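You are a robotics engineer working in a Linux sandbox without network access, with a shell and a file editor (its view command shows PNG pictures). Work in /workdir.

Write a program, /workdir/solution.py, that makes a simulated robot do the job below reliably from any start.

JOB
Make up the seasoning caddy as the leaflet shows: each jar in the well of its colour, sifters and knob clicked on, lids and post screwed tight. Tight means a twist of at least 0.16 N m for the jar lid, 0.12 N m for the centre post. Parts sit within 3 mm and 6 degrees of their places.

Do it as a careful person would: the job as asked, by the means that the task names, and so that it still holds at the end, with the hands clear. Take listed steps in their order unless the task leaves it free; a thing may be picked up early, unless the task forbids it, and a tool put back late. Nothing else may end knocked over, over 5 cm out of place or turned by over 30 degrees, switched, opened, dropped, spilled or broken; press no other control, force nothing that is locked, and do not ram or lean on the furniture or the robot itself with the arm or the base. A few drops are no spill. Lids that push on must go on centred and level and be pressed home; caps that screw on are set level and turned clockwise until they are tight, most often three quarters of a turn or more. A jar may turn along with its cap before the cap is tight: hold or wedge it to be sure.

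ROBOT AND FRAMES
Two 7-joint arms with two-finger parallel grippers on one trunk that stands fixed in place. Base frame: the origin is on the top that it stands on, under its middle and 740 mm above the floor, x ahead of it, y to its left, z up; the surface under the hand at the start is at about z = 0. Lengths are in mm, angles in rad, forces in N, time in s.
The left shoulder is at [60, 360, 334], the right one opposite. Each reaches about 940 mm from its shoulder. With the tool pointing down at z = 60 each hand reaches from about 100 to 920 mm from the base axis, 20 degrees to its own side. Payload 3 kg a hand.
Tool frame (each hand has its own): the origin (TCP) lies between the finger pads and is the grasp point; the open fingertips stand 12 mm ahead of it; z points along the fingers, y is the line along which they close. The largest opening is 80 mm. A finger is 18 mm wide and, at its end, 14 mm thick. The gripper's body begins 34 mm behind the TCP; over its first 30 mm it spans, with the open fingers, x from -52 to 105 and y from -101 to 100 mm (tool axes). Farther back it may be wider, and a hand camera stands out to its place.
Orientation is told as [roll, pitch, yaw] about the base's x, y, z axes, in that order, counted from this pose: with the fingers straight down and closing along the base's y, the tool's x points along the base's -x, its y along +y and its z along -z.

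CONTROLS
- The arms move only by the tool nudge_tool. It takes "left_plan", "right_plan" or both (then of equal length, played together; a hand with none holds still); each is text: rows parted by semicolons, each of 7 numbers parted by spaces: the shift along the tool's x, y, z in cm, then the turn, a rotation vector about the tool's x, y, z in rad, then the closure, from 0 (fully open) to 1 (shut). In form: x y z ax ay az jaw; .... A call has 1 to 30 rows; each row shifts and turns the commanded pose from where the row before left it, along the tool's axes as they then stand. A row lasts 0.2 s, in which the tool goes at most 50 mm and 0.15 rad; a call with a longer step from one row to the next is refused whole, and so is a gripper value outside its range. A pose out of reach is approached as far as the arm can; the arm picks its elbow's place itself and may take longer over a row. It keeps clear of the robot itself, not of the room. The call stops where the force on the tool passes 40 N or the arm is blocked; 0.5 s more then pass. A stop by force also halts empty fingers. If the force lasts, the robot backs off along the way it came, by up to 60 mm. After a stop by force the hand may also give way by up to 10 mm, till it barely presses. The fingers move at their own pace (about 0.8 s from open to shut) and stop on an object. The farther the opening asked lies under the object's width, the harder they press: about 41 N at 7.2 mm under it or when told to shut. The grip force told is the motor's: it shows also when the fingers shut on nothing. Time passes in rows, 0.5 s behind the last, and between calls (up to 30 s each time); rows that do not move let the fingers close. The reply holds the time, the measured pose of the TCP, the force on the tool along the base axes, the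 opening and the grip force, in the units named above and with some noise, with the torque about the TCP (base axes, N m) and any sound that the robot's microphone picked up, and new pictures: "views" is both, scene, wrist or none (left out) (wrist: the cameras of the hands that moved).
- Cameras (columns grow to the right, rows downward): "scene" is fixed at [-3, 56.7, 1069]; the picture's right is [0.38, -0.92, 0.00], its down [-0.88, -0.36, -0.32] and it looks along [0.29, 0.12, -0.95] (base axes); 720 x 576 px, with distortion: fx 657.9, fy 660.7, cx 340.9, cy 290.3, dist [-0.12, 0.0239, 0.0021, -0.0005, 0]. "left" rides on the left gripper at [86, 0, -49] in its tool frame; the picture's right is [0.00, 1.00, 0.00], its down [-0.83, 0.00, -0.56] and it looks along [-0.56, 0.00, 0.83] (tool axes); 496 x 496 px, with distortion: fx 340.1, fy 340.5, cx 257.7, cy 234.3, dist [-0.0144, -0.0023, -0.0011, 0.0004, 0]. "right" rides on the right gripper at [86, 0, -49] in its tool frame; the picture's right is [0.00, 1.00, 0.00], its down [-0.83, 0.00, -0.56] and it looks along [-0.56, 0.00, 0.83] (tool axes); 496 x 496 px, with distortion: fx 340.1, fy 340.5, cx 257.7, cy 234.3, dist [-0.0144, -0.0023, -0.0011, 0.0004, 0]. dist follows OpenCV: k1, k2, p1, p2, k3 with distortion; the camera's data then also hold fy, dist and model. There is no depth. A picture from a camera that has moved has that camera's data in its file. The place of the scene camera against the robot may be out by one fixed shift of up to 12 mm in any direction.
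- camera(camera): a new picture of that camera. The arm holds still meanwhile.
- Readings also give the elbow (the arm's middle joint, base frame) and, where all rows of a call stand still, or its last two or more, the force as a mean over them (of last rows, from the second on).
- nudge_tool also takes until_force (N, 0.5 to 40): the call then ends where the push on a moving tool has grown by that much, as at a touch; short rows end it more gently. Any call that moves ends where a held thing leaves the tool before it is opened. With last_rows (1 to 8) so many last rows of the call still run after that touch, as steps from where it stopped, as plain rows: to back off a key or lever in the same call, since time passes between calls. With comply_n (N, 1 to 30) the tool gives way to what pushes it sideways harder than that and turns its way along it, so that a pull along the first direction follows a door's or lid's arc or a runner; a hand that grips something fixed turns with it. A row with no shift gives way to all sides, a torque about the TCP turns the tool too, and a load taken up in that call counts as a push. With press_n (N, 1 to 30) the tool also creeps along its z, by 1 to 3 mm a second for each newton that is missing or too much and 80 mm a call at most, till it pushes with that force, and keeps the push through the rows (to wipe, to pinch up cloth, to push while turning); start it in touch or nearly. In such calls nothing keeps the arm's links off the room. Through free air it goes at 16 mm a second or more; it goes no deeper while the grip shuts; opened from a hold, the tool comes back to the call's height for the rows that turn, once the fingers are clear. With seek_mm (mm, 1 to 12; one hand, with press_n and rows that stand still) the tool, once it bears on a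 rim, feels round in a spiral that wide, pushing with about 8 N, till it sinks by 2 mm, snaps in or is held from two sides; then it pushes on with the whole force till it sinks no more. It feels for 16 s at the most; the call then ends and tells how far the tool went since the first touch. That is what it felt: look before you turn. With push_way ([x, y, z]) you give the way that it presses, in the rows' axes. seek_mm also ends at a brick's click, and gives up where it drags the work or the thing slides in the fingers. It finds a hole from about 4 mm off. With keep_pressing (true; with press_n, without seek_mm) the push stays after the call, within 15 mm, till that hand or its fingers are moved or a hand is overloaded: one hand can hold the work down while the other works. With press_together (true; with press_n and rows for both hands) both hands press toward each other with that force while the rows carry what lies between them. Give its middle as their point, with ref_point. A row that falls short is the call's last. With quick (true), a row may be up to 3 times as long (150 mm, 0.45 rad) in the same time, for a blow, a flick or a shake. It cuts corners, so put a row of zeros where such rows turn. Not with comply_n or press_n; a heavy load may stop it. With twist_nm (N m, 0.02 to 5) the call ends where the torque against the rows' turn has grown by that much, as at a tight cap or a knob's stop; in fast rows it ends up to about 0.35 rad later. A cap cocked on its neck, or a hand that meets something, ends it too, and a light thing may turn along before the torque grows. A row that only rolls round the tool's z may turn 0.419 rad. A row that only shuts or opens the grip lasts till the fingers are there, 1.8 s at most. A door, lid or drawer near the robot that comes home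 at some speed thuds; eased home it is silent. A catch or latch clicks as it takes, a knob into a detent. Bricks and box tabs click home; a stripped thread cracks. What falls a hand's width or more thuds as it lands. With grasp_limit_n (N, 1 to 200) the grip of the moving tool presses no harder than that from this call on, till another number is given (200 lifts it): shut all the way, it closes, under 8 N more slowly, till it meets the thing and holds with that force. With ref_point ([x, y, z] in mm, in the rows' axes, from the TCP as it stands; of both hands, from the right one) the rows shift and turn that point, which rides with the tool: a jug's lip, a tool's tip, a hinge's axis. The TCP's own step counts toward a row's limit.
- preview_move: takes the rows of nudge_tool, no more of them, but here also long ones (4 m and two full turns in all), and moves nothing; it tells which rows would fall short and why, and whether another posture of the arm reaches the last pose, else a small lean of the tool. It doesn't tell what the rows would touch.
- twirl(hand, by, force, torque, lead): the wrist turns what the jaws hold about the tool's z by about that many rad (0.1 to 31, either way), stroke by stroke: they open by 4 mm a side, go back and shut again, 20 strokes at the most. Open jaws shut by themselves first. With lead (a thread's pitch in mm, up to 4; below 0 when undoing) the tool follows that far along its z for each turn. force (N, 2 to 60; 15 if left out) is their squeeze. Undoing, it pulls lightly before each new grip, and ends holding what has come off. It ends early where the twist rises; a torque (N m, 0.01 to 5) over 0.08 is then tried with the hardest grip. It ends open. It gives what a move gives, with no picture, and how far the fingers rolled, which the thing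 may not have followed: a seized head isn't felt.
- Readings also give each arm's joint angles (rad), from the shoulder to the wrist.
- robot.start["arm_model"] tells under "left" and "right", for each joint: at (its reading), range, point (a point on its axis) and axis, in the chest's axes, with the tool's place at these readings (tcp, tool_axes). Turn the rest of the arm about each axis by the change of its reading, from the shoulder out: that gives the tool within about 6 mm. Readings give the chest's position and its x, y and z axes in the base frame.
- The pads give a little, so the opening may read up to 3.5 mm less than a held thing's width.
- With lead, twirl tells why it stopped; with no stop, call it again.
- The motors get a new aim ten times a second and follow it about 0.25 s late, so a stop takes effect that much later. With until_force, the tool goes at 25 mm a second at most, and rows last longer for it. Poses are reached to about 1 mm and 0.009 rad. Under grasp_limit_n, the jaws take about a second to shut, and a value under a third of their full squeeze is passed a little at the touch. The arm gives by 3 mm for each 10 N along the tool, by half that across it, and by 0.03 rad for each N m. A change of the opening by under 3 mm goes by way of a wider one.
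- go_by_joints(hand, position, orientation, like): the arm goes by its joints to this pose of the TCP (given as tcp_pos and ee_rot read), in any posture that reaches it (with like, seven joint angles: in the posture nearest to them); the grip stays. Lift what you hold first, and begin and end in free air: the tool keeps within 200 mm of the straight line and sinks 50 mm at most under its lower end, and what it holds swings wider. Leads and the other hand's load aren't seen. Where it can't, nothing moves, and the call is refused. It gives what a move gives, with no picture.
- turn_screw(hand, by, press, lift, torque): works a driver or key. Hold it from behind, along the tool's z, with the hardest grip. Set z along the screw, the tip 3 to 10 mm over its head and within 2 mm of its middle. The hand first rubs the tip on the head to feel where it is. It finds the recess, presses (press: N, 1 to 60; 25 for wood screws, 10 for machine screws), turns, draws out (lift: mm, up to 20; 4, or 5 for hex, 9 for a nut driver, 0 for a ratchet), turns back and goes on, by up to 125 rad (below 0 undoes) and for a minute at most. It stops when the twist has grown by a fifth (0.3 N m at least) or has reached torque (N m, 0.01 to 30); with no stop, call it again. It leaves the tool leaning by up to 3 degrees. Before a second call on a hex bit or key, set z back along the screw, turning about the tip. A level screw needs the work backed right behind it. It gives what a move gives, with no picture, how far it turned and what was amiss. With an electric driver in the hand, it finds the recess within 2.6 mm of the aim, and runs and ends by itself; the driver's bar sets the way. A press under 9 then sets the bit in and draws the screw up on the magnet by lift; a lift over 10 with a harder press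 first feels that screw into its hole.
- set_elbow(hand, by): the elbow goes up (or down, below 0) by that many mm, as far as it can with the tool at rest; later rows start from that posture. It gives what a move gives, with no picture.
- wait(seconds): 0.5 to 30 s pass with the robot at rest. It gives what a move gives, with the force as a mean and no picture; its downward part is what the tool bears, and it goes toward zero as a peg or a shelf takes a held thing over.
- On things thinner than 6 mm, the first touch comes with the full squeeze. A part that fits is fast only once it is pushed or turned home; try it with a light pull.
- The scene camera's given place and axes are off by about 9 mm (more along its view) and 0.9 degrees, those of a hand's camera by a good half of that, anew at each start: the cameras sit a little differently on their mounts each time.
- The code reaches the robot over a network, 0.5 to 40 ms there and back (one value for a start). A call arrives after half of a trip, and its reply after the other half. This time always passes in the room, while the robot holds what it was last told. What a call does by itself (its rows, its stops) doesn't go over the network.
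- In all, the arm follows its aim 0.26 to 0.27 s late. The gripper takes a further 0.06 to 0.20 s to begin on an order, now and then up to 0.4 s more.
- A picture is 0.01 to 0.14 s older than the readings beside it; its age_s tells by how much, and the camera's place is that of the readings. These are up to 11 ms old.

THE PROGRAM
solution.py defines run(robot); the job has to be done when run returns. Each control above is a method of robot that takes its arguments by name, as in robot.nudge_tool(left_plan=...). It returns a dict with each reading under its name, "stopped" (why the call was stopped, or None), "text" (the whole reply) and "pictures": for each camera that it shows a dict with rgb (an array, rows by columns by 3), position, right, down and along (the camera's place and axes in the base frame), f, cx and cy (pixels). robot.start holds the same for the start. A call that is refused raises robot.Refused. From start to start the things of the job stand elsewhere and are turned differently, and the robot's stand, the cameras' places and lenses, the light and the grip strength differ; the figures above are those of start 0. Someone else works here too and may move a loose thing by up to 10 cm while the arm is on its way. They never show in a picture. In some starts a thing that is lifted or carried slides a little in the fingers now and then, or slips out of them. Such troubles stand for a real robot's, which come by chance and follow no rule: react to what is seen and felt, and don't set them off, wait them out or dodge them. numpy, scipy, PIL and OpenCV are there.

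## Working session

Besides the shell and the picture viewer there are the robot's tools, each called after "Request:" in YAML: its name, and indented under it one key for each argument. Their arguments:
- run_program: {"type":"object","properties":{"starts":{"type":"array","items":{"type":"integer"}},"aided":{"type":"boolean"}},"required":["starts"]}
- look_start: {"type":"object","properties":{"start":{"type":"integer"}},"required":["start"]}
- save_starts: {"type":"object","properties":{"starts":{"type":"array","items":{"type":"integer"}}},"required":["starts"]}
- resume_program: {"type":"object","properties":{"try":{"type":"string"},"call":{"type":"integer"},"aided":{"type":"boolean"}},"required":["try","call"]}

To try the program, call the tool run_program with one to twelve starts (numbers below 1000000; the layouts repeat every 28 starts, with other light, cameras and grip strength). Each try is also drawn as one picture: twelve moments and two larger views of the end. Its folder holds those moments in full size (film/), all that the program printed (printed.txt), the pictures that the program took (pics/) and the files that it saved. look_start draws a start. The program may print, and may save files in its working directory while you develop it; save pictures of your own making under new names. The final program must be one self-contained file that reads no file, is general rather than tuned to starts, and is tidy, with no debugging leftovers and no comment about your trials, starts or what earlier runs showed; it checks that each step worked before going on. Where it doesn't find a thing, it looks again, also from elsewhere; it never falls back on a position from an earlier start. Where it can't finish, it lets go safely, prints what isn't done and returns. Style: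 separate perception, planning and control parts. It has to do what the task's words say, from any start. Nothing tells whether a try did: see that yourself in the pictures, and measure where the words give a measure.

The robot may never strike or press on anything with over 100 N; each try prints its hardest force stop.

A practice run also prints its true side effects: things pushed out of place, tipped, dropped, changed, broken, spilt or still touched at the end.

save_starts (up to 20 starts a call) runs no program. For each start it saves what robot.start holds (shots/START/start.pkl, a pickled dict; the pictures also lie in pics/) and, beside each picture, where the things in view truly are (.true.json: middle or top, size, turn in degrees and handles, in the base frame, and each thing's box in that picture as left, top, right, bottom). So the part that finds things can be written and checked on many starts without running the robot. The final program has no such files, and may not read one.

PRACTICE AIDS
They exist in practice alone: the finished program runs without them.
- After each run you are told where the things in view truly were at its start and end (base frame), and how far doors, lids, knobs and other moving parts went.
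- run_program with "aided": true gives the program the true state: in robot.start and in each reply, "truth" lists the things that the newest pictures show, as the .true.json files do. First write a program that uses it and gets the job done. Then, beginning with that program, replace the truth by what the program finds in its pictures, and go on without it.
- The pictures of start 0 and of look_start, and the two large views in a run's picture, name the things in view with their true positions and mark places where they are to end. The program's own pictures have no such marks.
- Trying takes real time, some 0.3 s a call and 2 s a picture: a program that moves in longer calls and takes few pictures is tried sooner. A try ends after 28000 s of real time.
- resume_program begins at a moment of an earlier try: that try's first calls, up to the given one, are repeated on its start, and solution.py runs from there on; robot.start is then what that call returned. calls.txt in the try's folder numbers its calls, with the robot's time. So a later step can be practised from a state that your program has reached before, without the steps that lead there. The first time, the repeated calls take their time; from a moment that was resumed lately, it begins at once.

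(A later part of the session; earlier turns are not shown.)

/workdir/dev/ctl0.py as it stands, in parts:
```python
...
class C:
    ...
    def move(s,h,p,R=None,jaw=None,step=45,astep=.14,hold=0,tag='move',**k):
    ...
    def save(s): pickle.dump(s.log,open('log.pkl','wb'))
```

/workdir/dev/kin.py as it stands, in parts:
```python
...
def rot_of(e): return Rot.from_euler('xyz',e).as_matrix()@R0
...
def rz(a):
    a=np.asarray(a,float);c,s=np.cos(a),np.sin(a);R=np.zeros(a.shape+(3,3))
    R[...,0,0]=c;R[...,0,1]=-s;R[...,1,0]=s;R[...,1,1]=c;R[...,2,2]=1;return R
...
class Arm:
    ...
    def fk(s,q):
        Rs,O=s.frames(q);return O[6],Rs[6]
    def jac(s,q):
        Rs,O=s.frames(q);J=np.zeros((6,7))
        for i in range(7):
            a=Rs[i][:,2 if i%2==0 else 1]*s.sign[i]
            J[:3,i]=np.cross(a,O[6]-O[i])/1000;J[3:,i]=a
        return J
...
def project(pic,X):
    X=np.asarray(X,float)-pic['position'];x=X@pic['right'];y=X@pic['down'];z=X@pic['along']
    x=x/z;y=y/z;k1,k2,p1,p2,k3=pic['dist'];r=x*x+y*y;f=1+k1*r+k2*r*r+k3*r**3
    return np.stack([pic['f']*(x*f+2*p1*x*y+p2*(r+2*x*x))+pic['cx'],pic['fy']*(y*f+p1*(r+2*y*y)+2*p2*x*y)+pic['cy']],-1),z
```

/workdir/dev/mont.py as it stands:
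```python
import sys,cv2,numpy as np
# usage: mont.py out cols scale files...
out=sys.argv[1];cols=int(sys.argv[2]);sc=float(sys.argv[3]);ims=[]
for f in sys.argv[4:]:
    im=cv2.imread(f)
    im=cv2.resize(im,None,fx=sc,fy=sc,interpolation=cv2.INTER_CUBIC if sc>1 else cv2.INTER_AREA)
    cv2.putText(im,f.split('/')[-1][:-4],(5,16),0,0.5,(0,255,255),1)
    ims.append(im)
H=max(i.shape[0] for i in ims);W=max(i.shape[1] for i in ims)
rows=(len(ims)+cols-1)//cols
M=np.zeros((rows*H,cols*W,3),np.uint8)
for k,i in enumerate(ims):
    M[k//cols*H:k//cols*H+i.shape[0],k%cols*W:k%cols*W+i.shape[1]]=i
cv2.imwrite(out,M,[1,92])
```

```bash
cd /workdir; cut -c1-330 runs/005_start15/printed.txt | sed -e '9,28d' | head -32; cat > dev/t2.py <<'E'
import sys;sys.path.insert(0,'/workdir/dev')
from kin import *
import pickle
from scipy.optimize import least_squares
np.set_printoptions(precision=3,suppress=True,linewidth=170)
L=pickle.load(open('runs/005_start15/log.pkl','rb'));A=Arm('right')
D=[(np.array(a[3]['right_joint angles']),np.array(b[3]['right_joint angles'])) for a,b in zip(L,L[1:]) if b[0]=='rand']
def sim(q0,q1,w,k=0,ref=None):
    p0,Ra=A.fk(q0);p1,Rb=A.fk(q1);rv=Rot.from_matrix(Ra.T@Rb).as_rotvec();q=q0.copy()
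    n=int(max(np.linalg.norm(p1-p0)/45,np.linalg.norm(rv)/.14))+1
    N=n*2
    for i in range(1,N+1):
        p=p0+(p1-p0)*i/N;R=Ra@Rot.from_rotvec(rv*i/N).as_matrix()
        for it in range(2):
            pc,Rc=A.fk(q);e=np.r_[(p-pc)/1000,Rot.from_matrix(R@Rc.T).as_rotvec()];J=A.jac(q)
            Jp=(w[:,None]*J.T)@np.linalg.inv(J*w@J.T);q=q+Jp@e
            if it==0 and k: q=q+(np.eye(7)-Jp@J)@(k*(ref-q))
    return q
for a,b in D: print(b,sim(a,b,np.ones(7))-b)
E
python3 dev/t2.py
```

```text
[move] t=2.4 real=2.3 right p=[ 401.2 -301.4  348.9] e=[ 0.005 -0.004  0.   ] err=[ 1.2 -1.4 -1.1] [ 0.005 -0.004  0.   ] F=[-0.1, -0.4, -0.1] T=[-0.04, -0.02, -0.04] op=80.1 gf=0.0 q=[ 0.356 -0.665 -0.169  2.641 -0.11   1.159  0.267] stopped=None
[move] t=3.1 real=0.7 right p=[ 401.3 -301.4  349.1] e=[0. 0. 0.] err=[ 1.3 -1.4 -0.9] [0. 0. 0.] F=[0.3, -0.3, -0.5] T=[-0.02, 0.03, -0.04] op=80.1 gf=0.1 q=[ 0.356 -0.661 -0.166  2.637 -0.112  1.162  0.269] stopped=None
[move] t=3.9 real=0.9 right p=[ 401.4 -301.4  349.1] e=[0. 0. 0.] err=[ 1.4 -1.4 -0.9] [0. 0. 0.] F=[-0.5, -0.2, -0.7] T=[0.0, 0.04, -0.02] op=80.1 gf=0.0 q=[ 0.356 -0.661 -0.166  2.637 -0.112  1.162  0.269] stopped=None
[move] t=5.8 real=1.6 right p=[ 398.8 -100.9  348.9] e=[0. 0. 0.] err=[-1.2 -0.9 -1.1] [0. 0. 0.] F=[0.4, 0.2, -0.6] T=[0.01, 0.0, -0.01] op=80.1 gf=0.1 q=[ 0.517 -0.384  0.126  2.426  0.052  1.098  0.611] stopped=None
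[wait] t=7.3 real=2.4 right p=[ 398.8 -101.1  348.9] e=[0. 0. 0.] err=[-1.2 -1.1 -1.1] [0. 0. 0.] F=[0.3, 0.4, -0.2] T=[0.01, 0.04, -0.03] op=80.1 gf=0.0 q=[ 0.517 -0.384  0.126  2.426  0.052  1.098  0.609] stopped=None
[rand] t=9.8 real=2.2 right p=[ 424.5 -411.8  306.4] e=[-0.293  0.185  0.993] err=[-1.044 -0.651  1.483] [ 0.001 -0.004  0.003] F=[0.0, 0.0, 0.3] T=[0.02, -0.02, 0.05] op=80.1 gf=0.1 q=[ 0.321 -0.648 -0.342  2.756 -0.648  0.963 -0.621] stopped=None
[rand] t=14.1 real=4.1 right p=[420.8 -89.9 365.6] e=[ 0.264  0.187 -1.195] err=[-0.195 -0.548  0.365] [-0.001 -0.004 -0.002] F=[0.2, -0.2, 0.5] T=[0.01, 0.0, -0.02] op=80.1 gf=0.0 q=[ 0.344 -0.483  0.255  2.543  0.339  0.794  1.602] stopped=None
[rand] t=17.3 real=3.7 right p=[ 458.9 -576.4  389.2] e=[-0.197  0.22   0.096] err=[0.289 0.09  1.641] [-0.003  0.002 -0.003] F=[0.0, 0.2, 0.4] T=[0.01, 0.0, -0.01] op=80.1 gf=0.0 q=[ 0.15  -0.3   -0.483  2.197 -0.414  1.36  -0.305] stopped=None
[rand] t=71.3 real=2.3 right p=[ 474.2 -341.6  365.6] e=[ 0.058  0.213 -0.85 ] err=[ 0.338 -0.183 -0.713] [0.004 0.001 0.001] F=[-0.2, 0.3, -0.3] T=[0.0, 0.02, 0.02] op=80.1 gf=0.1 q=[ 0.805 -0.52  -0.744  2.361 -0.141  1.253  1.049] stopped=None
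[move] t=73.3 real=2.6 right p=[ 399.3 -399.8  349.8] e=[ 0.002 -0.002  0.001] err=[-0.7  0.2 -0.2] [ 0.002 -0.002  0.001] F=[0.0, 0.5, 0.4] T=[-0.03, 0.04, 0.0] op=80.1 gf=0.2 q=[ 0.738 -0.908 -0.716  2.613 -0.559  1.335  0.389] stopped=None
[set_elbow] t=74.4 real=1.6 right p=[ 399.5 -399.8  349.8] e=[ 0.003 -0.004  0.   ] err=[-0.5  0.2 -0.2] [ 0.003 -0.004  0.   ] F=[-0.1, 0.8, 0.4] T=[0.02, -0.01, 0.0] op=80.1 gf=0.1 q=[ 0.979 -1.105 -0.859  2.587 -0.744  1.492  0.569] stopped=None
[move] t=75.2 real=0.6 right p=[ 399.4 -399.8  349.8] e=[ 0.003 -0.002  0.   ] err=[-0.6  0.2 -0.2] [ 0.003 -0.002  0.   ] F=[-1.1, 0.6, -0.1] T=[-0.01, -0.02, -0.01] op=80.1 gf=0.0 q=[ 0.979 -1.105 -0.857  2.587 -0.742  1.492  0.567] stopped=None
[move] t=76.1 real=0.9 right p=[ 399.1 -350.   349.6] e=[ 0.    -0.002  0.   ] err=[-0.9  0.  -0.4] [ 0.    -0.002  0.   ] F=[0.4, 0.5, -0.1] T=[-0.03, -0.03, 0.02] op=80.1 gf=0.0 q=[ 1.059 -1.052 -0.822  2.601 -0.696  1.449  0.67 ] stopped=None
[move] t=77.0 real=1.1 right p=[ 399.6 -400.   350. ] e=[ 0.005 -0.004  0.   ] err=[-0.4  0.   0. ] [ 0.005 -0.004  0.   ] F=[-1.0, -0.2, 0.8] T=[-0.02, -0.03, -0.02] op=80.1 gf=0.0 q=[ 0.984 -1.11  -0.86   2.585 -0.745  1.497  0.571] stopped=None
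[set_elbow] t=78.2 real=1.2 right p=[ 399.8 -399.8  349.6] e=[ 0.004 -0.004  0.   ] err=[-0.2  0.2 -0.4] [ 0.004 -0.004  0.   ] F=[0.4, -0.6, 0.0] T=[-0.03, 0.03, 0.02] op=80.1 gf=0.2 q=[ 0.709 -0.888 -0.695  2.616 -0.536  1.318  0.368] stopped=None
[move] t=80.7 real=2.3 left p=[419.1 399.1 300.5] e=[0.005 0.002 0.001] err=[-0.9 -0.9  0.5] [0.005 0.002 0.001] F=[-0.7, -0.9, 0.1] T=[-0.02, 0.01, 0.0] op=80.1 gf=0.1 q=[-0.707 -0.646  0.578  2.676  0.38   1.061 -0.417] stopped=None
[prev] [210, 360, 130] [0, 0, 0] 1.0 left hand would fall short: row 1 (row 1: the arm would meet the robot's body; short by 137.0 mm and 0.0 rad; no clear posture reaches the last pose from here)
[prev] [210, 360, 130] [0, 0, 1.57] 0.4 left hand would fall short: row 1 (row 1: the arm would meet the robot's body; short by 136.0 mm and 0.785 rad; no clear posture reaches the last pose from here)
[prev] [210, 360, 130] [0, 0, -1.57] 0.4 left hand would fall short: row 1 (row 1: the arm would meet the robot's body; short by 136.0 mm and 0.785 rad; no clear posture reaches the last pose from here)
[prev] [210, 360, 130] [0, 0, 3.1] 0.7 left hand would fall short: row 1 (row 1: the arm would meet the robot's body; short by 137.0 mm and 1.553 rad; another posture of the arm reaches the last pose)
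[prev] [245, 360, 130] [0, 0, 0] 0.3 left hand would fall short: row 1 (row 1: the arm would meet the robot's body; short by 107.0 mm and 0.0 rad; another posture of the arm reaches the last pose)
[prev] [245, 360, 130] [0, 0, 1.57] 0.5 left hand would fall short: row 1 (row 1: the arm would meet the robot's body; short by 105.0 mm and 0.663 rad; another posture of the arm reaches the last pose)
[prev] [245, 360, 130] [0, 0, -1.57] 0.5 left hand would fall short: row 1 (row 1: the arm would meet the robot's body; short by 105.0 mm and 0.663 rad; another posture of the arm reaches the last pose)
[prev] [245, 360, 130] [0, 0, 3.1] 0.5 left hand would fall short: row 1 (row 1: the arm would meet the robot's body; short by 105.0 mm and 1.326 rad; another posture of the arm reaches the last pose)
[prev] [290, 360, 130] [0, 0, 0] 0.3 left hand would fall short: row 1 (row 1: the arm would meet the robot's body; short by 58.0 mm and 0.0 rad; another posture of the arm reaches the last pose)
[prev] [290, 360, 130] [0, 0, 1.57] 0.4 left hand would fall short: row 1 (row 1: the arm would meet the robot's body; short by 58.0 mm and 0.401 rad; another posture of the arm reaches the last pose)
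[prev] [290, 360, 130] [0, 0, -1.57] 0.6 left hand would fall short: row 1 (row 1: the arm would meet the robot's body; short by 58.0 mm and 0.401 rad; another posture of the arm reaches the last pose)
[prev] [290, 360, 130] [0, 0, 3.1] 0.6 left hand would fall short: row 1 (row 1: the arm would meet the robot's body; short by 57.0 mm and 0.82 rad; another posture of the arm reaches the last pose)
[prev] [320, 360, 130] [0, 0, 0] 0.5 left hand would fall short: row 1 (row 1: the arm would meet the robot's body; short by 9.0 mm and 0.0 rad; another posture of the arm reaches the last pose)
[prev] [320, 360, 130] [0, 0, 1.57] 0.6 left hand would fall short: row 1 (row 1: the arm would meet the robot's body; short by 9.0 mm and 0.07 rad; another posture of the arm reaches the last pose)
[prev] [320, 360, 130] [0, 0, -1.57] 0.4 left hand would fall short: row 1 (row 1: the arm would meet the robot's body; short by 9.0 mm and 0.07 rad; another posture of the arm reaches the last pose)
[prev] [320, 360, 130] [0, 0, 3.1] 0.5 left hand would fall short: row 1 (row 1: the arm would meet the robot's body; short by 14.0 mm and 0.209 rad; another posture of the arm reaches the last pose)
[ 0.321 -0.648 -0.342  2.756 -0.648  0.963 -0.621] [-0.016  0.003  0.015  0.001  0.01  -0.006 -0.008]
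[ 0.344 -0.483  0.255  2.543  0.339  0.794  1.602] [ 0.006  0.001 -0.006  0.    -0.004 -0.001  0.003]
[ 0.15  -0.3   -0.483  2.197 -0.414  1.36  -0.305] [ 0.021 -0.003 -0.019 -0.001 -0.006  0.003  0.005]
[ 0.414 -0.651 -0.12   2.747 -0.328  1.152  0.106] [-0.021  0.001  0.02   0.001  0.012 -0.004 -0.011]
[ 0.461 -0.543 -0.412  2.32   0.044  1.499 -0.236] [ 0.017 -0.004 -0.013  0.    -0.007 -0.     0.007]
[ 0.258 -0.567 -0.216  2.67   0.01   0.969  0.522] [-0.009  0.001  0.009 -0.     0.006  0.    -0.005]
[ 0.485 -0.103  0.335  1.96   0.045  1.374  1.232] [ 0.028  0.001 -0.026  0.    -0.003 -0.     0.002]
[ 0.384 -0.719 -0.475  2.67  -0.033  1.042 -0.302] [-0.027  0.009  0.025  0.     0.022 -0.    -0.018]
[ 0.367 -0.33   0.368  2.224  0.374  1.356  1.644] [ 0.027  0.003 -0.024  0.001 -0.008 -0.003  0.007]
[-0.072 -0.848 -0.328  2.787 -0.271  0.944  0.873] [-0.024  0.006  0.023  0.001  0.024 -0.005 -0.019]
[ 0.363 -0.827 -0.686  2.737 -0.436  1.063 -0.37 ] [ 0.003 -0.002 -0.002 -0.    -0.003  0.001  0.002]
[ 0.918 -0.066  0.106  2.115 -0.25   1.176  0.099] [ 0.041  0.    -0.04  -0.    -0.003  0.001  0.002]
[ 0.874 -0.005  0.051  1.995 -0.066  1.204 -0.244] [ 0.005  0.    -0.005  0.    -0.     0.     0.   ]
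[ 0.56  -0.443 -0.319  2.347 -0.15   1.237 -0.365] [-0.018  0.002  0.015  0.     0.007 -0.001 -0.006]
[ 0.768 -0.539 -0.143  2.538  0.211  0.897 -0.056] [-0.008  0.001  0.008 -0.     0.005  0.001 -0.004]
[ 0.857  0.389 -0.091  1.574  0.147  1.524 -0.33 ] [ 0.017  0.001 -0.021 -0.     0.007  0.001 -0.005]
[ 1.005 -0.208 -0.01   2.168 -0.038  0.988  1.653] [-0.028 -0.     0.026  0.     0.007 -0.    -0.005]
[ 0.963  0.031 -0.169  2.04   0.044  1.044 -0.265] [ 0.045  0.    -0.045 -0.     0.002  0.    -0.001]
[ 0.864 -0.384 -0.166  2.33   0.148  1.419  1.819] [-0.058  0.003  0.051 -0.001  0.017  0.003 -0.017]
[ 0.733 -0.333 -0.435  2.147  0.009  1.593  1.354] [ 0.005 -0.001 -0.005  0.    -0.001 -0.     0.001]
[ 0.674 -0.885 -0.33   2.594 -0.375  1.316  1.143] [-0.  0.  0.  0.  0. -0. -0.]
[ 0.829 -0.621 -0.892  2.484 -0.648  1.208  0.19 ] [-0.009  0.006  0.007  0.001  0.006 -0.004 -0.005]
[ 1.187 -0.377 -0.733  2.321 -0.274  1.318  0.304] [-0.004  0.001  0.003  0.     0.001 -0.    -0.001]
[ 0.805 -0.52  -0.744  2.361 -0.141  1.253  1.049] [ 0.02  -0.009 -0.016 -0.    -0.012  0.002  0.011]
```

```bash
cd /workdir; python3 - <<'E'
import pickle,cv2,numpy as np
ims=[]
for s,c in [(7,'left'),(4,'left'),(1,'left'),(21,'left'),(16,'left'),(18,'left')]:
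    d=pickle.load(open(f'shots/{s}/start.pkl','rb'));im=d['pictures'][c]['rgb'][:,:,::-1].copy();cv2.putText(im,str(s),(10,30),0,1,(0,0,255),2);ims.append(im)
cv2.imwrite('dev/m.jpg',np.vstack([np.hstack(ims[:3]),np.hstack(ims[3:])]))
import json
for s in [7,4,1,21,24]:
    for c in ['scene','left','right']:
        t=json.load(open(f'/workdir/shots/{s}/pics/000_{c}.true.json'))
        print(s,c,len(t['things']),[(x['name'][:4],x['box']) for x in t['things'] if 'box' in x and np.hypot(x['centre'][0]-60,x['centre'][1]-360)<200])
E
python3 dev/mont.py dev/m2.jpg 2 1 runs/005_start15/pics/0[5-9]*scene.png runs/005_start15/film/11*.png
```

```text
7 scene 16 [('sift', [397, 367, 414, 383])]
7 left 16 [('sift', [-8, 100, 2, 129])]
7 right 16 []
4 scene 16 [('jar ', [288, 418, 313, 446]), ('sift', [341, 383, 361, 402])]
4 left 16 [('sift', [-8, 102, 18, 140])]
4 right 16 []
1 scene 16 [('jar ', [350, 358, 371, 377]), ('jar ', [362, 325, 380, 341])]
1 left 16 [('sift', [10, 147, 50, 182])]
1 right 16 []
21 scene 16 [('jar ', [324, 347, 347, 371])]
21 left 16 [('papr', [-8, 99, -2, 143])]
21 right 16 []
24 scene 16 [('papr', [171, 255, 207, 282])]
24 left 16 []
24 right 16 []
```

View /workdir/dev/m.jpg

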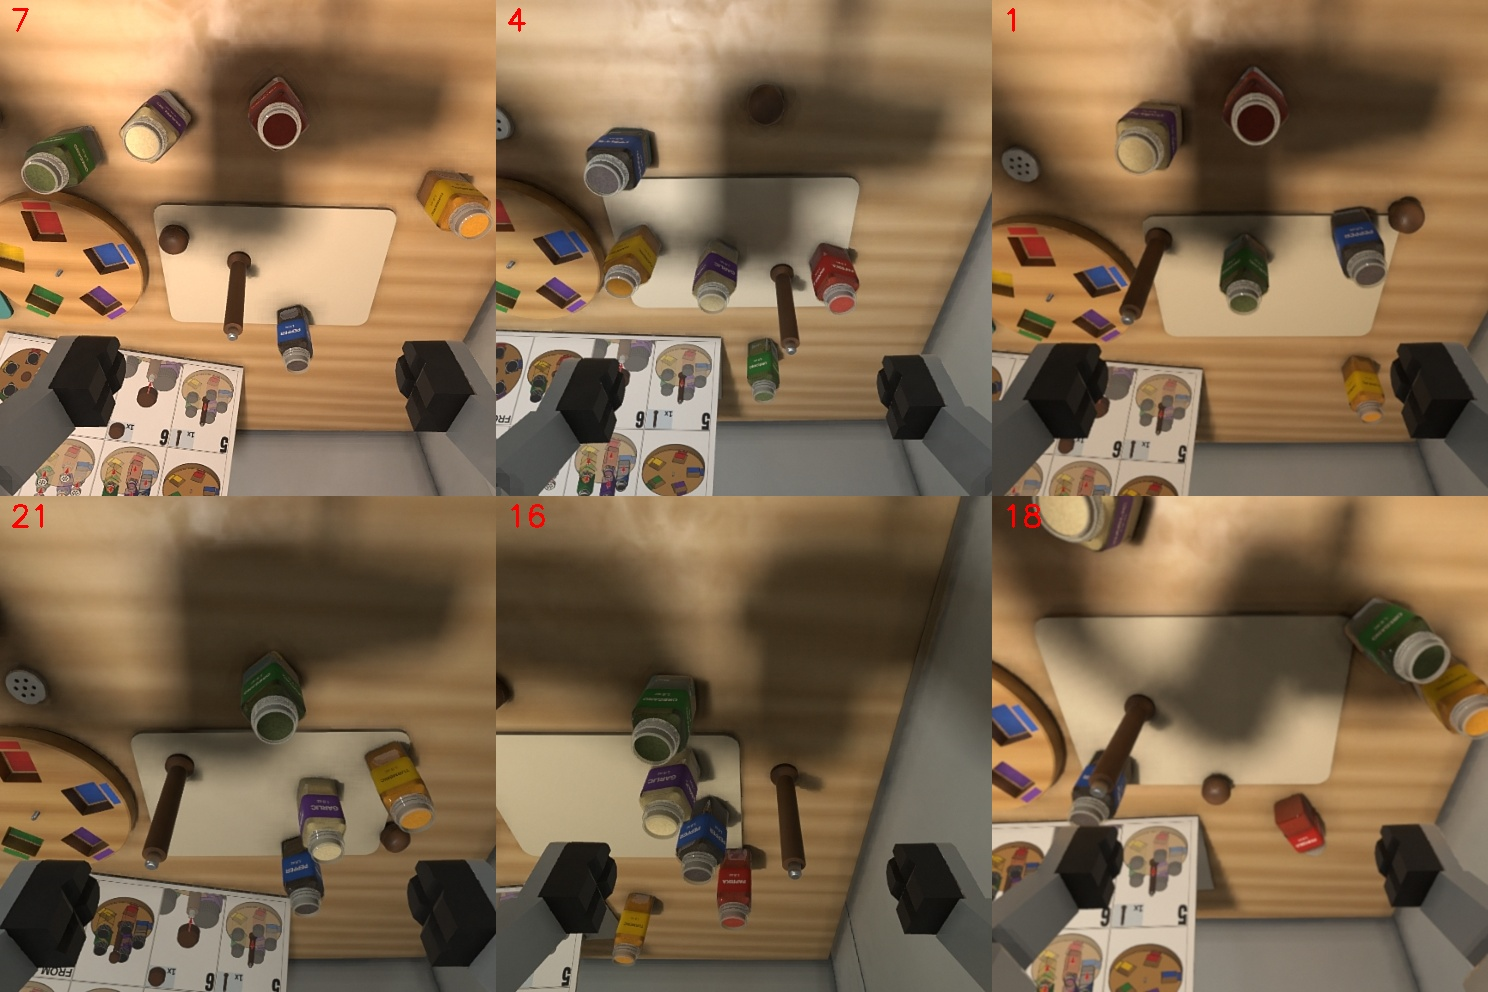

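```bash
cd /workdir; python3 - <<'E'
import cv2,numpy as np,json
a=cv2.imread('runs/004_start0/pics/008_left.png')[230:320,405:495];b=cv2.imread('runs/004_start0/pics/010_left.png')
c=b[275:365,320:410];d=b[30:120,60:170][:, :90]
e=cv2.imread('runs/004_start0/pics/006_left.png')[155:245,225:315]
cv2.imwrite('dev/m.jpg',cv2.resize(np.hstack([a,c,d,e]),None,fx=4,fy=4,interpolation=cv2.INTER_CUBIC))
for l in open('runs/004_start0/printed.txt'):
    if l.startswith('[{'): print([t['name'][:4] for t in json.loads(l)])
E
```

```text
['cadd', 'turm', 'oreg', 'garl', 'pepp', 'sift', 'jar ', 'sift', 'jar ', 'sift', 'jar ', 'sift', 'jar ', 'sift', 'jar ', 'cent']
['cadd', 'turm', 'oreg', 'garl', 'pepp', 'sift', 'jar ', 'sift', 'jar ', 'sift', 'jar ', 'sift', 'jar ', 'sift', 'jar ', 'cent']
['cadd', 'turm', 'oreg', 'garl', 'pepp', 'sift', 'jar ', 'sift', 'jar ', 'sift', 'jar ', 'sift', 'jar ', 'sift', 'jar ', 'cent']
['cadd', 'turm', 'oreg', 'garl', 'pepp', 'sift', 'jar ', 'sift', 'jar ', 'sift', 'jar ', 'sift', 'jar ', 'sift', 'jar ', 'cent']
['cadd', 'turm', 'oreg', 'garl', 'pepp', 'sift', 'jar ', 'sift', 'jar ', 'sift', 'jar ', 'sift', 'jar ', 'sift', 'jar ', 'cent']
['cadd', 'turm', 'oreg', 'garl', 'pepp', 'sift', 'jar ', 'sift', 'jar ', 'sift', 'jar ', 'sift', 'jar ', 'sift', 'jar ', 'cent']
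['cadd', 'turm', 'oreg', 'garl', 'pepp', 'sift', 'jar ', 'sift', 'jar ', 'sift', 'jar ', 'sift', 'jar ', 'sift', 'jar ', 'cent']
['cadd', 'turm', 'oreg', 'garl', 'pepp', 'sift', 'jar ', 'sift', 'jar ', 'sift', 'jar ', 'sift', 'jar ', 'sift', 'jar ', 'cent']
['cadd', 'papr', 'turm', 'oreg', 'garl', 'pepp', 'sift', 'jar ', 'sift', 'jar ', 'sift', 'jar ', 'sift', 'jar ', 'sift', 'jar ']
['cadd', 'papr', 'turm', 'oreg', 'pepp', 'sift', 'jar ', 'sift', 'jar ', 'sift', 'jar ', 'sift', 'jar ', 'sift', 'jar ', 'cent']
['cadd', 'papr', 'turm', 'oreg', 'pepp', 'sift', 'jar ', 'sift', 'jar ', 'sift', 'jar ', 'sift', 'jar ', 'sift', 'jar ', 'cent']
['cadd', 'papr', 'turm', 'oreg', 'pepp', 'sift', 'jar ', 'sift', 'jar ', 'sift', 'jar ', 'sift', 'jar ', 'sift', 'jar ', 'cent']
['cadd', 'papr', 'turm', 'oreg', 'pepp', 'sift', 'jar ', 'sift', 'jar ', 'sift', 'jar ', 'sift', 'jar ', 'sift', 'jar ', 'cent']
```

View /workdir/dev/m.jpg

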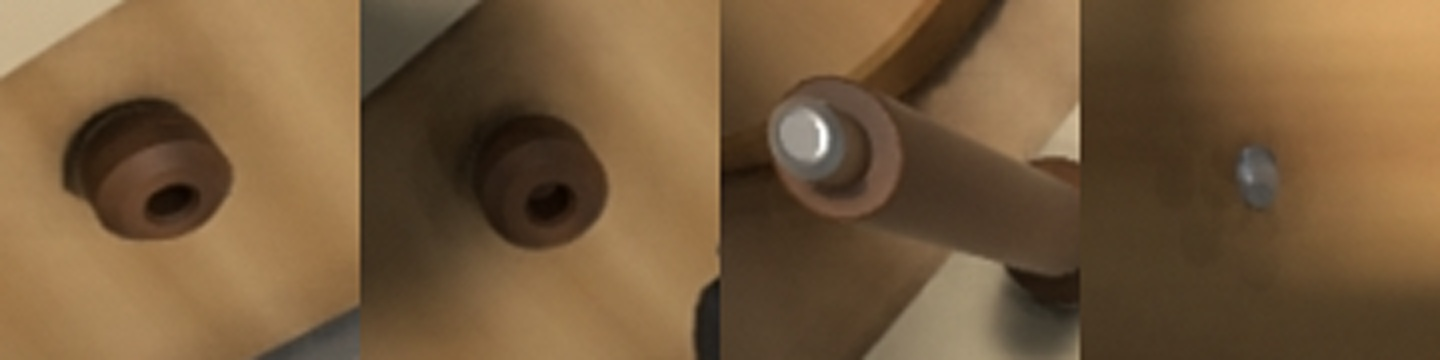

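```bash
cd /workdir; cat > solution.py <<'E'
import sys;sys.path.insert(0,'/workdir/dev')
from ctl0 import *
CAM=np.array([86,0,-49.]);AL=np.array([-.5626,0,.8267])
def look(c,h,target,dist,yaw,pitch=0,roll=0,tag='look'):
    R=rz(yaw)@rot_of([roll,pitch,0]);p=np.array(target)-R@(CAM+AL*dist)
    c.move(h,p,R,hold=2,views='wrist',tag=tag)
def run(robot):
    c=C(robot)
    c.move('right',[400,-350,330],[0,0,0])
    c.move('left',[400,200,330],[0,0,0])
    T=[310,10,25]
    for d,y,p,r in [(260,0,.2,0),(260,-1.0,.3,0),(260,-2,.3,0),(300,.8,0,0),(220,-.5,.5,0),(330,-1.5,0,.2)]:
        look(c,'left',T,d,y,p,r,'caddyL')
    c.move('left',[350,100,300],[0,0,-.8])
    for d,y,p,r in [(260,-.8,0,0),(230,-1.8,-.2,0),(230,-2.6,0,0)]:
        look(c,'left',[256,213,70],d,y,p,r,'jar')
    c.move('left',[380,400,330],[0,0,0])
    c.move('left',[350,650,330],[0,0,1.])
    c.move('right',[380,-150,300],[0,0,0])
    for d,y,p,r in [(260,0,.2,0),(260,1.0,.3,0),(260,2,.3,0),(300,-.8,0,0),(220,.5,.5,0)]:
        look(c,'right',T,d,y,p,r,'caddyR')
    for d,y,p,r in [(170,.5,0,0),(170,1.5,0,0),(130,1,.2,0)]:
        look(c,'right',[290,-200,15],d,y,p,r,'small')
    c.save()
E
```

```text
(no output)
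```

Request:
run_program:
  starts: [19]
  aided: true

```text
start 19: the program ran to its end; ended at 63 s after 23 calls; force stops 1, the hardest at 40 N; side effects: none; picture: runs/006_start19/film.png
truly, at the start (base frame, mm): caddy base middle [310.0, 10.0, 20.0], turned -90.0 degrees; paprika jar middle [256.0, 213.0, 56.0], turned 61.0 degrees; turmeric jar middle [111.0, 231.0, 48.0], turned -95.0 degrees; oregano jar middle [475.0, 332.0, 22.0], turned -57.0 degrees; garlic jar middle [241.0, 422.0, 56.0], turned -36.0 degrees; sifter middle [118.0, 53.0, 5.0], turned 106.0 degrees; jar lid middle [345.0, -225.0, 19.0], turned -88.0 degrees; sifter middle [50.0, -211.0, 5.0], turned 174.0 degrees; jar lid middle [405.0, -368.0, 19.0], turned -118.0 degrees; sifter middle [521.0, -217.0, 5.0], turned -115.0 degrees; jar lid middle [118.0, -207.0, 11.0], turned -63.0 degrees; sifter middle [236.0, -181.0, 13.0], turned 86.0 degrees; jar lid middle [422.0, -222.0, 18.0], turned -176.0 degrees; sifter middle [414.0, -500.0, 5.0], turned -98.0 degrees; jar lid middle [277.0, -336.0, 19.0], turned 159.0 degrees; centre post middle [220.0, 297.0, 77.0], turned -150.0 degrees
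truly, at the end (base frame, mm): caddy base middle [310.0, 10.0, 20.0], turned -90.0 degrees; paprika jar middle [256.0, 213.0, 56.0], turned 61.0 degrees; turmeric jar middle [111.0, 231.0, 48.0], turned -95.0 degrees; oregano jar middle [475.0, 332.0, 22.0], turned -57.0 degrees; garlic jar middle [241.0, 422.0, 56.0], turned -36.0 degrees; sifter middle [118.0, 53.0, 5.0], turned 106.0 degrees; jar lid middle [345.0, -225.0, 19.0], turned -88.0 degrees; sifter middle [50.0, -211.0, 5.0], turned 174.0 degrees; jar lid middle [405.0, -368.0, 19.0], turned -118.0 degrees; jar lid middle [118.0, -207.0, 11.0], turned -63.0 degrees; sifter middle [236.0, -181.0, 13.0], turned 86.0 degrees; jar lid middle [422.0, -222.0, 18.0], turned -176.0 degrees; sifter middle [414.0, -500.0, 5.0], turned -98.0 degrees; centre post middle [220.0, 297.0, 77.0], turned -150.0 degrees; carrying knob middle [127.0, 133.0, 15.0], turned 4.0 degrees; teal cutting board middle [310.0, -285.0, 4.0], turned -90.0 degrees
5  0.122  0.99   0.476] stopped=None stops so far: 1, the hardest at 40 N
[caddyR] t=40.7 real=3.2 right p=[285.3   7.8 202.8] e=[0.    0.195 0.   ] err=[ 1.407 -2.2    3.191] [ 0.    -0.005  0.   ] F=[0.7, 0.6, -0.8] T=[0.02, -0.03, 0.0] op=79.9 gf=0.1 q=[ 0.515 -0.096  0.463  2.519  0.276  0.84   0.773] stopped=None stops so far: 1, the hardest at 40 N
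[caddyR] t=43.3 real=4.0 right p=[305.3   3.1 201.3] e=[-0.002  0.299  1.   ] err=[-0.083  0.29  -0.043] [-0.    -0.002  0.001] F=[-0.1, -0.3, 0.8] T=[0.0, 0.01, 0.05] op=79.9 gf=0.1 q=[ 0.52   0.031  0.459  2.356 -0.024  1.056 -0.003] stopped=None stops so far: 1, the hardest at 40 N
[caddyR] t=45.8 real=4.0 right p=[314.3   2.8 202. ] e=[0.002 0.302 1.997] err=[0.744 0.57  0.657] [-0.003  0.001 -0.004] F=[-0.3, -0.5, 0.1] T=[-0.01, -0.01, 0.03] op=79.9 gf=0.0 q=[ 0.545 -0.023  0.492  2.436 -0.295  0.923 -0.757] stopped=None stops so far: 1, the hardest at 40 N
[caddyR] t=52.6 real=7.6 right p=[258.4  60.5 223.1] e=[-0.039  0.014 -0.503] err=[ 6.073 -8.883 -0.91 ] [-0.023  0.035  0.297] F=[0.0, -0.9, 0.6] T=[0.0, 0.0, -0.02] op=79.9 gf=0.0 q=[-0.593  0.415  1.728  2.426 -0.513  0.894  2.005] stopped=None right hand out of reach, approached as far as the arm can: row 20 (row 20: the arm would meet the other arm; short by 5.0 mm and 0.14 rad) stops so far: 1, the hardest at 40 N
[caddyR] t=55.2 real=4.2 right p=[336.7  24.1 159. ] e=[-0.002  0.503  0.499] err=[-0.115 -0.549 -0.717] [-0.003  0.002 -0.   ] F=[-0.3, 0.5, -0.4] T=[-0.01, 0.01, -0.01] op=79.9 gf=0.1 q=[-0.307  0.859  1.295  2.091 -0.567  1.344  0.86 ] stopped=None stops so far: 1, the hardest at 40 N
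[small] t=58.3 real=3.9 right p=[ 282.5 -203.6  104.7] e=[0.002 0.005 0.505] err=[ 0.962  1.023 -1.839] [-0.001  0.005  0.005] F=[-0.1, -1.3, 0.4] T=[0.02, 0.01, -0.01] op=79.9 gf=0.0 q=[-0.311 -0.489  1.279  3.03   1.091  0.536 -0.599] stopped=None stops so far: 1, the hardest at 40 N
[small] t=60.9 real=3.6 right p=[ 288.  -209.2  106.1] e=[0.002 0.002 1.499] err=[-1.318  0.418 -0.439] [-0.002  0.002 -0.001] F=[-0.4, 0.6, -0.1] T=[-0.02, 0.0, -0.01] op=79.9 gf=0.0 q=[-0.314 -0.469  1.244  3.032  1.052  0.517 -1.597] stopped=None stops so far: 1, the hardest at 40 N
[small] t=62.6 real=2.7 right p=[ 301.6 -179.6   69.2] e=[0.    0.206 1.   ] err=[-1.487  0.018 -0.55 ] [-0.005  0.003  0.   ] F=[-0.6, 0.1, -0.3] T=[0.0, -0.04, -0.01] op=79.9 gf=0.0 q=[-0.852 -0.518  1.796  2.827  0.915  0.634 -0.942] stopped=None stops so far: 1, the hardest at 40 N
```

```bash
cd /workdir; cut -c1-420 runs/006_start19/printed.txt | head -14; P=runs/006_start19/pics; python3 dev/mont.py dev/m.jpg 4 0.8 $(ls $P/0*.png | grep -v 000_)
```

```text
[move] t=2.8 real=2.8 right p=[ 401.5 -349.3  331. ] e=[0. 0. 0.] err=[1.5 0.7 1. ] [0. 0. 0.] F=[-0.1, -0.3, -0.3] T=[0.03, 0.01, -0.01] op=79.9 gf=0.0 q=[ 0.148 -0.658 -0.108  2.686 -0.073  1.114  0.096] stopped=None
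[move] t=4.1 real=1.4 left p=[396.8 199.1 329.4] e=[0.003 0.    0.002] err=[-3.2 -0.9 -0.6] [0.003 0.    0.002] F=[-0.1, 0.1, 0.2] T=[0.01, 0.03, 0.0] op=80.1 gf=0.0 q=[ 0.169 -0.557  0.26   2.606  0.15   1.084  0.321] stopped=None
[caddyL] t=6.2 real=3.4 left p=[281.8   8.2 193.1] e=[ 0.     0.199 -0.001] err=[-2.093 -1.8   -6.509] [-0.    -0.001 -0.001] F=[-0.4, -0.3, 0.5] T=[-0.01, 0.03, -0.01] op=80.1 gf=0.0 q=[ 0.367 -0.126  0.6    2.569  0.321  0.82   0.721] stopped=None
[caddyL] t=8.8 real=4.3 left p=[306.2  16.6 201.1] e=[-0.002  0.302 -1.002] err=[ 0.817 -0.59  -0.243] [ 0.001  0.003 -0.001] F=[-0.2, 0.9, -0.5] T=[0.01, 0.0, 0.01] op=80.1 gf=0.1 q=[ 0.379 -0.014  0.576  2.407 -0.007  1.047 -0.045] stopped=None
[caddyL] t=11.3 real=4.4 left p=[314.3  16.2 200.5] e=[-0.002  0.3   -1.997] err=[ 0.744 -1.57  -0.843] [0.001 0.002 0.004] F=[1.1, -0.7, -0.4] T=[0.02, -0.03, -0.01] op=80.1 gf=0.1 q=[ 0.422 -0.073  0.592  2.494 -0.267  0.895 -0.799] stopped=None
[caddyL] t=16.5 real=7.6 left p=[252.7 -48.7 224.8] e=[ 0.    -0.002  0.799] err=[0.373 0.683 0.79 ] [ 0.001 -0.001 -0.001] F=[0.4, -0.9, 0.5] T=[0.03, 0.01, -0.01] op=80.1 gf=0.1 q=[ 0.386 -0.169  0.752  2.517  0.166  0.756  1.808] stopped=None
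[caddyL] t=19.5 real=4.4 left p=[336.5  -5.4 158.2] e=[ 0.     0.497 -0.498] err=[-0.315 -0.751 -1.517] [-0.001 -0.003  0.002] F=[-0.5, 0.3, 0.6] T=[0.02, 0.01, 0.03] op=80.1 gf=0.1 q=[0.3   0.3   0.572 2.182 0.024 1.169 0.379] stopped=None
[caddyL] t=22.2 real=4.0 left p=[259.9 104.8 245.1] e=[ 0.2   -0.002 -1.501] err=[ 1.303 -1.463  0.75 ] [-0.002 -0.    -0.001] F=[0.1, 0.3, 0.1] T=[0.0, 0.01, 0.0] op=80.1 gf=0.0 q=[ 0.562 -0.716  0.487  2.95   0.208  0.749 -0.686] stopped=None
[move] t=24.0 real=2.1 left p=[351.4 100.  300. ] e=[ 0.002  0.    -0.8  ] err=[1.4 0.  0. ] [ 0.001 -0.001 -0.   ] F=[0.7, -1.1, 0.2] T=[0.0, 0.02, 0.0] op=80.1 gf=0.1 q=[ 0.272 -0.49   0.442  2.606  0.241  0.998 -0.264] stopped=None
[jar] t=26.0 real=3.7 left p=[236.8 229.7 248.7] e=[ 0.002  0.    -0.801] err=[ 22.795 -26.539  12.758] [ 0.001 -0.001 -0.001] F=[-0.3, -0.5, -0.1] T=[-0.02, 0.0, -0.01] op=80.1 gf=0.1 q=[-0.318 -1.719  0.983  3.033  0.998  1.777 -1.028] stopped=None left hand out of reach, approached as far as the arm can: row 5 (row 5: joint 2, 4 at its end (1 is at the shoulder); short by 36.0 mm and 0.0 rad)
[jar] t=26.8 real=2.3 left p=[238.5 230.6 247.4] e=[-0.005 -0.002 -0.829] err=[-33.534 -51.128  47.694] [0.198 0.057 0.967] F=[0.4, 0.1, -0.1] T=[-0.06, 0.03, 0.03] op=80.1 gf=0.0 q=[-0.335 -1.721  0.986  3.033  1.007  1.784 -1.072] stopped=None left hand out of reach, approached as far as the arm can: row 1 (row 1: joint 2, 4 at its end (1 is at the shoulder); short by 8.0 mm and 0.087 rad)
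[jar] t=30.3 real=5.7 left p=[291.5 235.2 210.9] e=[ 0.     0.    -2.604] err=[-1.687 -0.172 -0.241] [ 0.     0.    -0.004] F=[-0.1, 0.5, -0.4] T=[0.0, 0.01, 0.03] op=80.1 gf=0.0 q=[-0.354 -1.227  1.045  3.007  1.009  1.299 -2.836] stopped=None
[move] t=34.7 real=5.4 left p=[379.4 399.1 331.1] e=[0.003 0.    0.002] err=[-0.6 -0.9  1.1] [0.003 0.    0.002] F=[-0.1, -0.3, 1.0] T=[-0.02, -0.01, -0.01] op=80.1 gf=0.0 q=[-1.178 -1.166  0.857  2.669  0.768  1.491 -0.824] stopped=None
[move] t=36.5 real=2.0 left p=[363.5 560.1 330.4] e=[0.002 0.004 0.653] err=[ 13.5 -89.9   0.4] [-0.002  0.004 -0.347] F=[-0.4, -1.2, -0.2] T=[0.03, 0.08, 0.03] op=80.1 gf=0.1 q=[-1.658 -0.974  0.906  2.573  0.723  1.374 -0.557] stopped=stopped in row 7 (left hand): the force on the tool passed its limit at 40 N (the readings are from after the stop); the commanded pose is now the measured one stops so far: 1, the ha
```

View /workdir/dev/m.jpg

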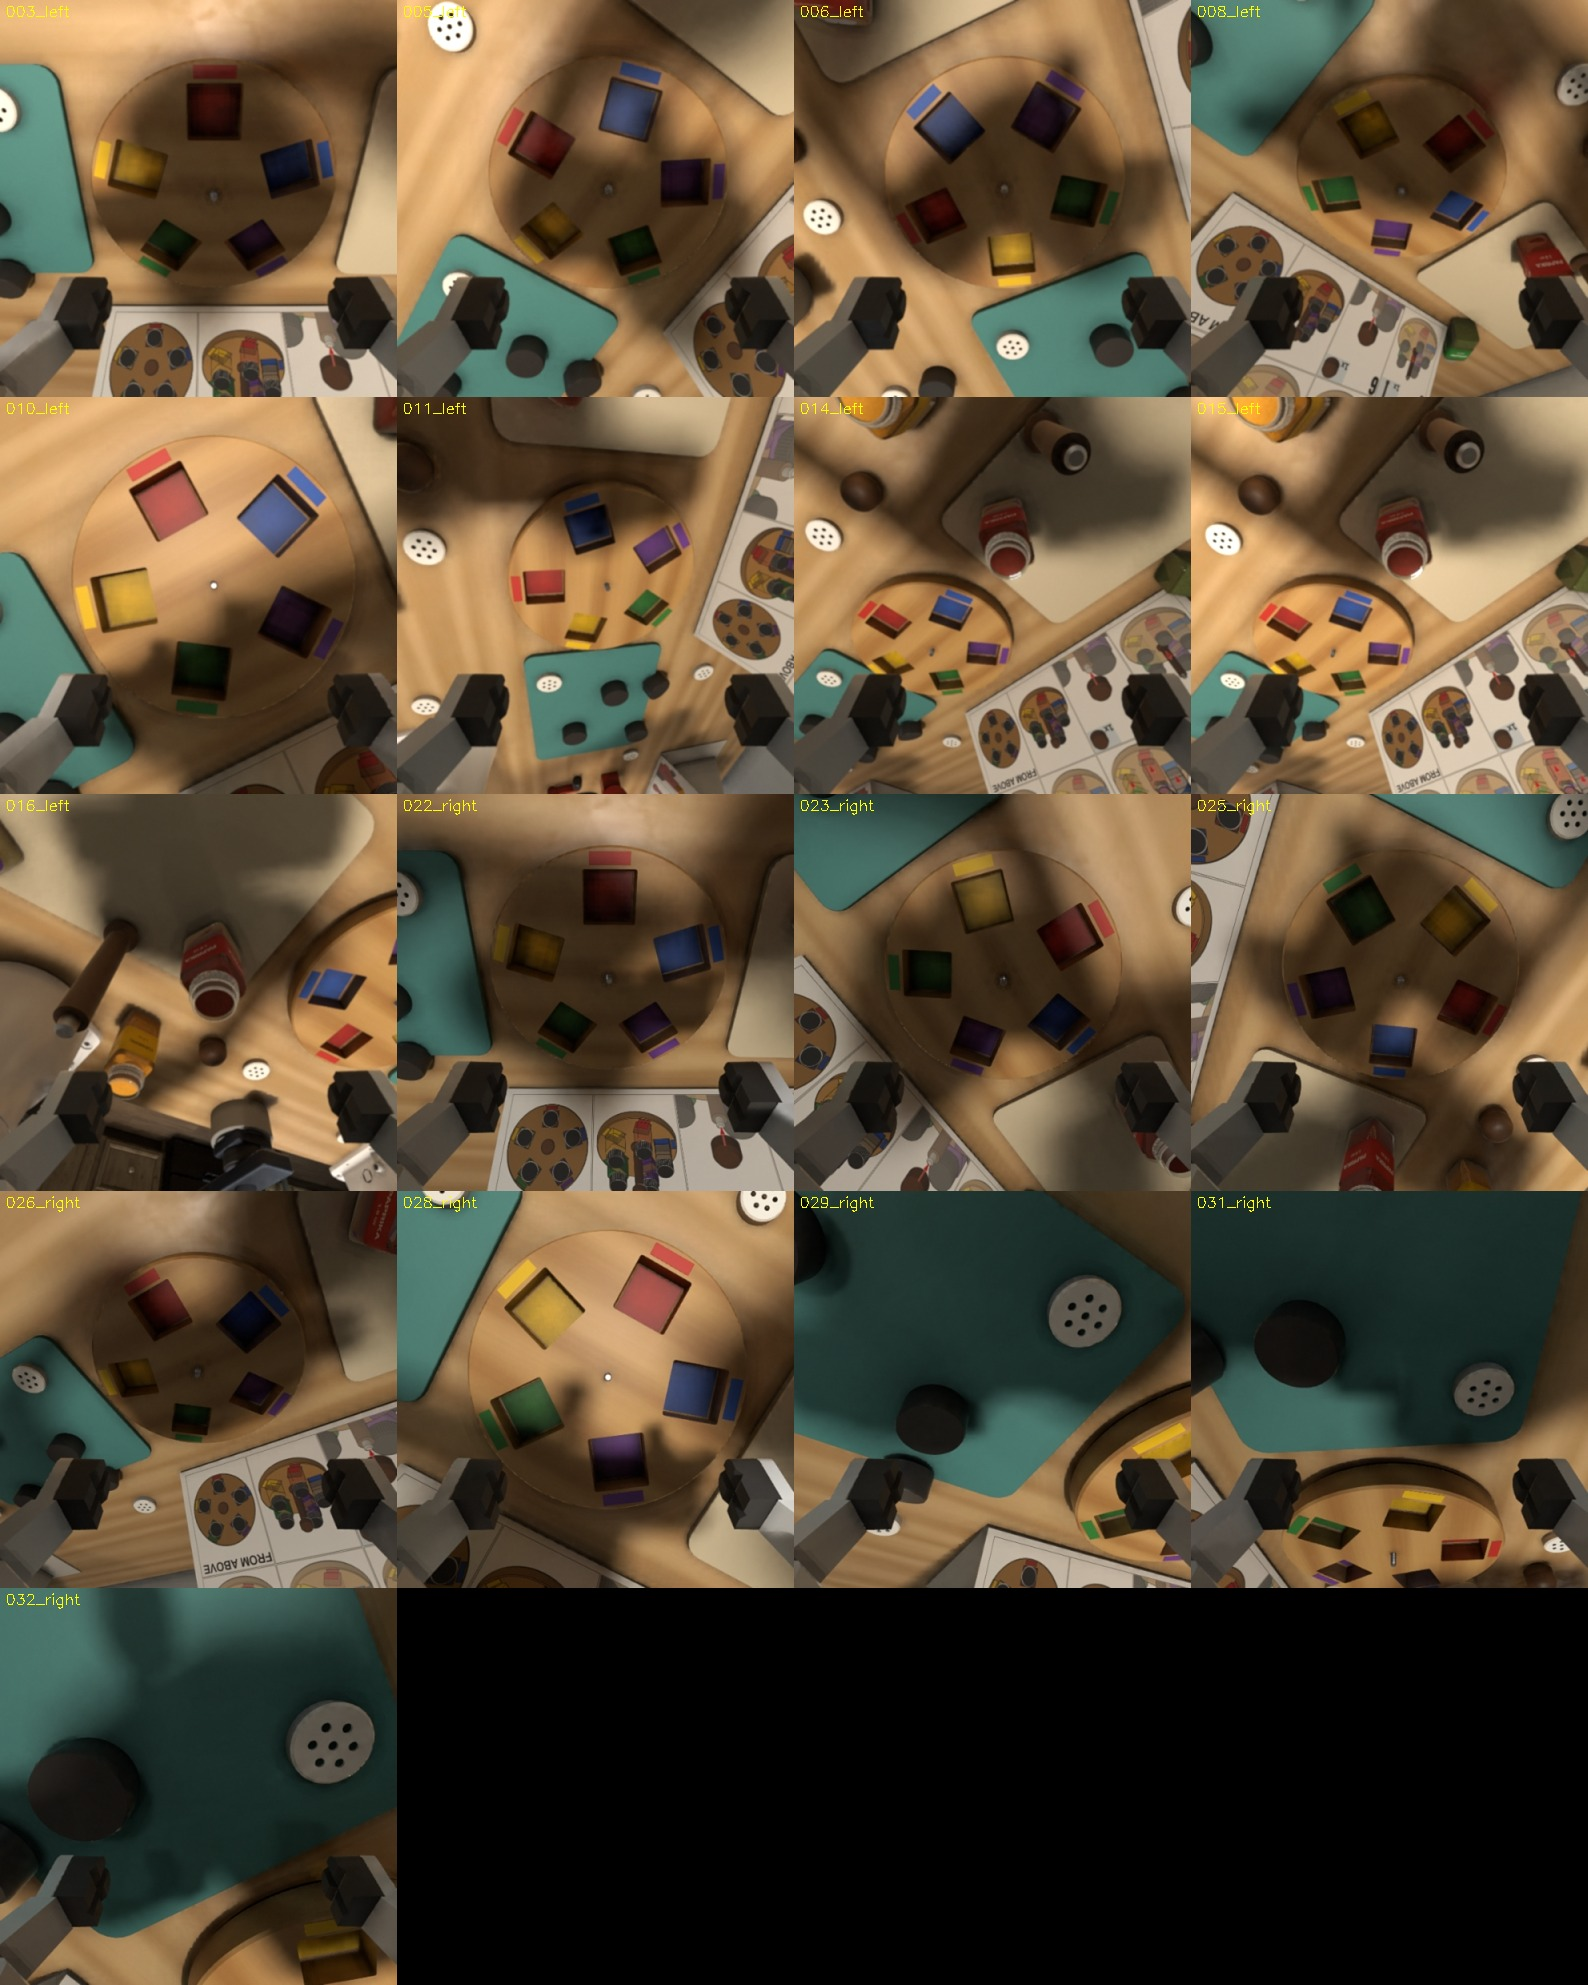

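```bash
cd /workdir; cat > dev/v0.py <<'E'
import sys;sys.path.insert(0,'/workdir/dev')
from kin import *
import pickle,cv2
L=pickle.load(open('runs/006_start19/log.pkl','rb'))
P=[(t,h,p) for t,n,k,r in L for h,p in r['pictures'].items()]
def rect(pic,c,z,half,res):
    g=np.arange(-half,half,res);X,Y=np.meshgrid(g,g)
    uv,_=project(pic,np.stack([c[0]-Y,c[1]-X,np.full_like(X,z)],-1))
    return cv2.remap(pic['rgb'][:,:,::-1],uv[...,0].astype('f'),uv[...,1].astype('f'),cv2.INTER_CUBIC)
if __name__=='__main__':
    im=rect(P[4][2],(310,10),26,125,.25)
    for k in range(0,1000,40): cv2.line(im,(k+20,495),(k+20,505),(0,0,0));cv2.line(im,(495,k+20),(505,k+20),(0,0,0))
    cv2.imwrite('dev/m.jpg',im)
E
python3 dev/v0.py
```

```text
(no output)
```

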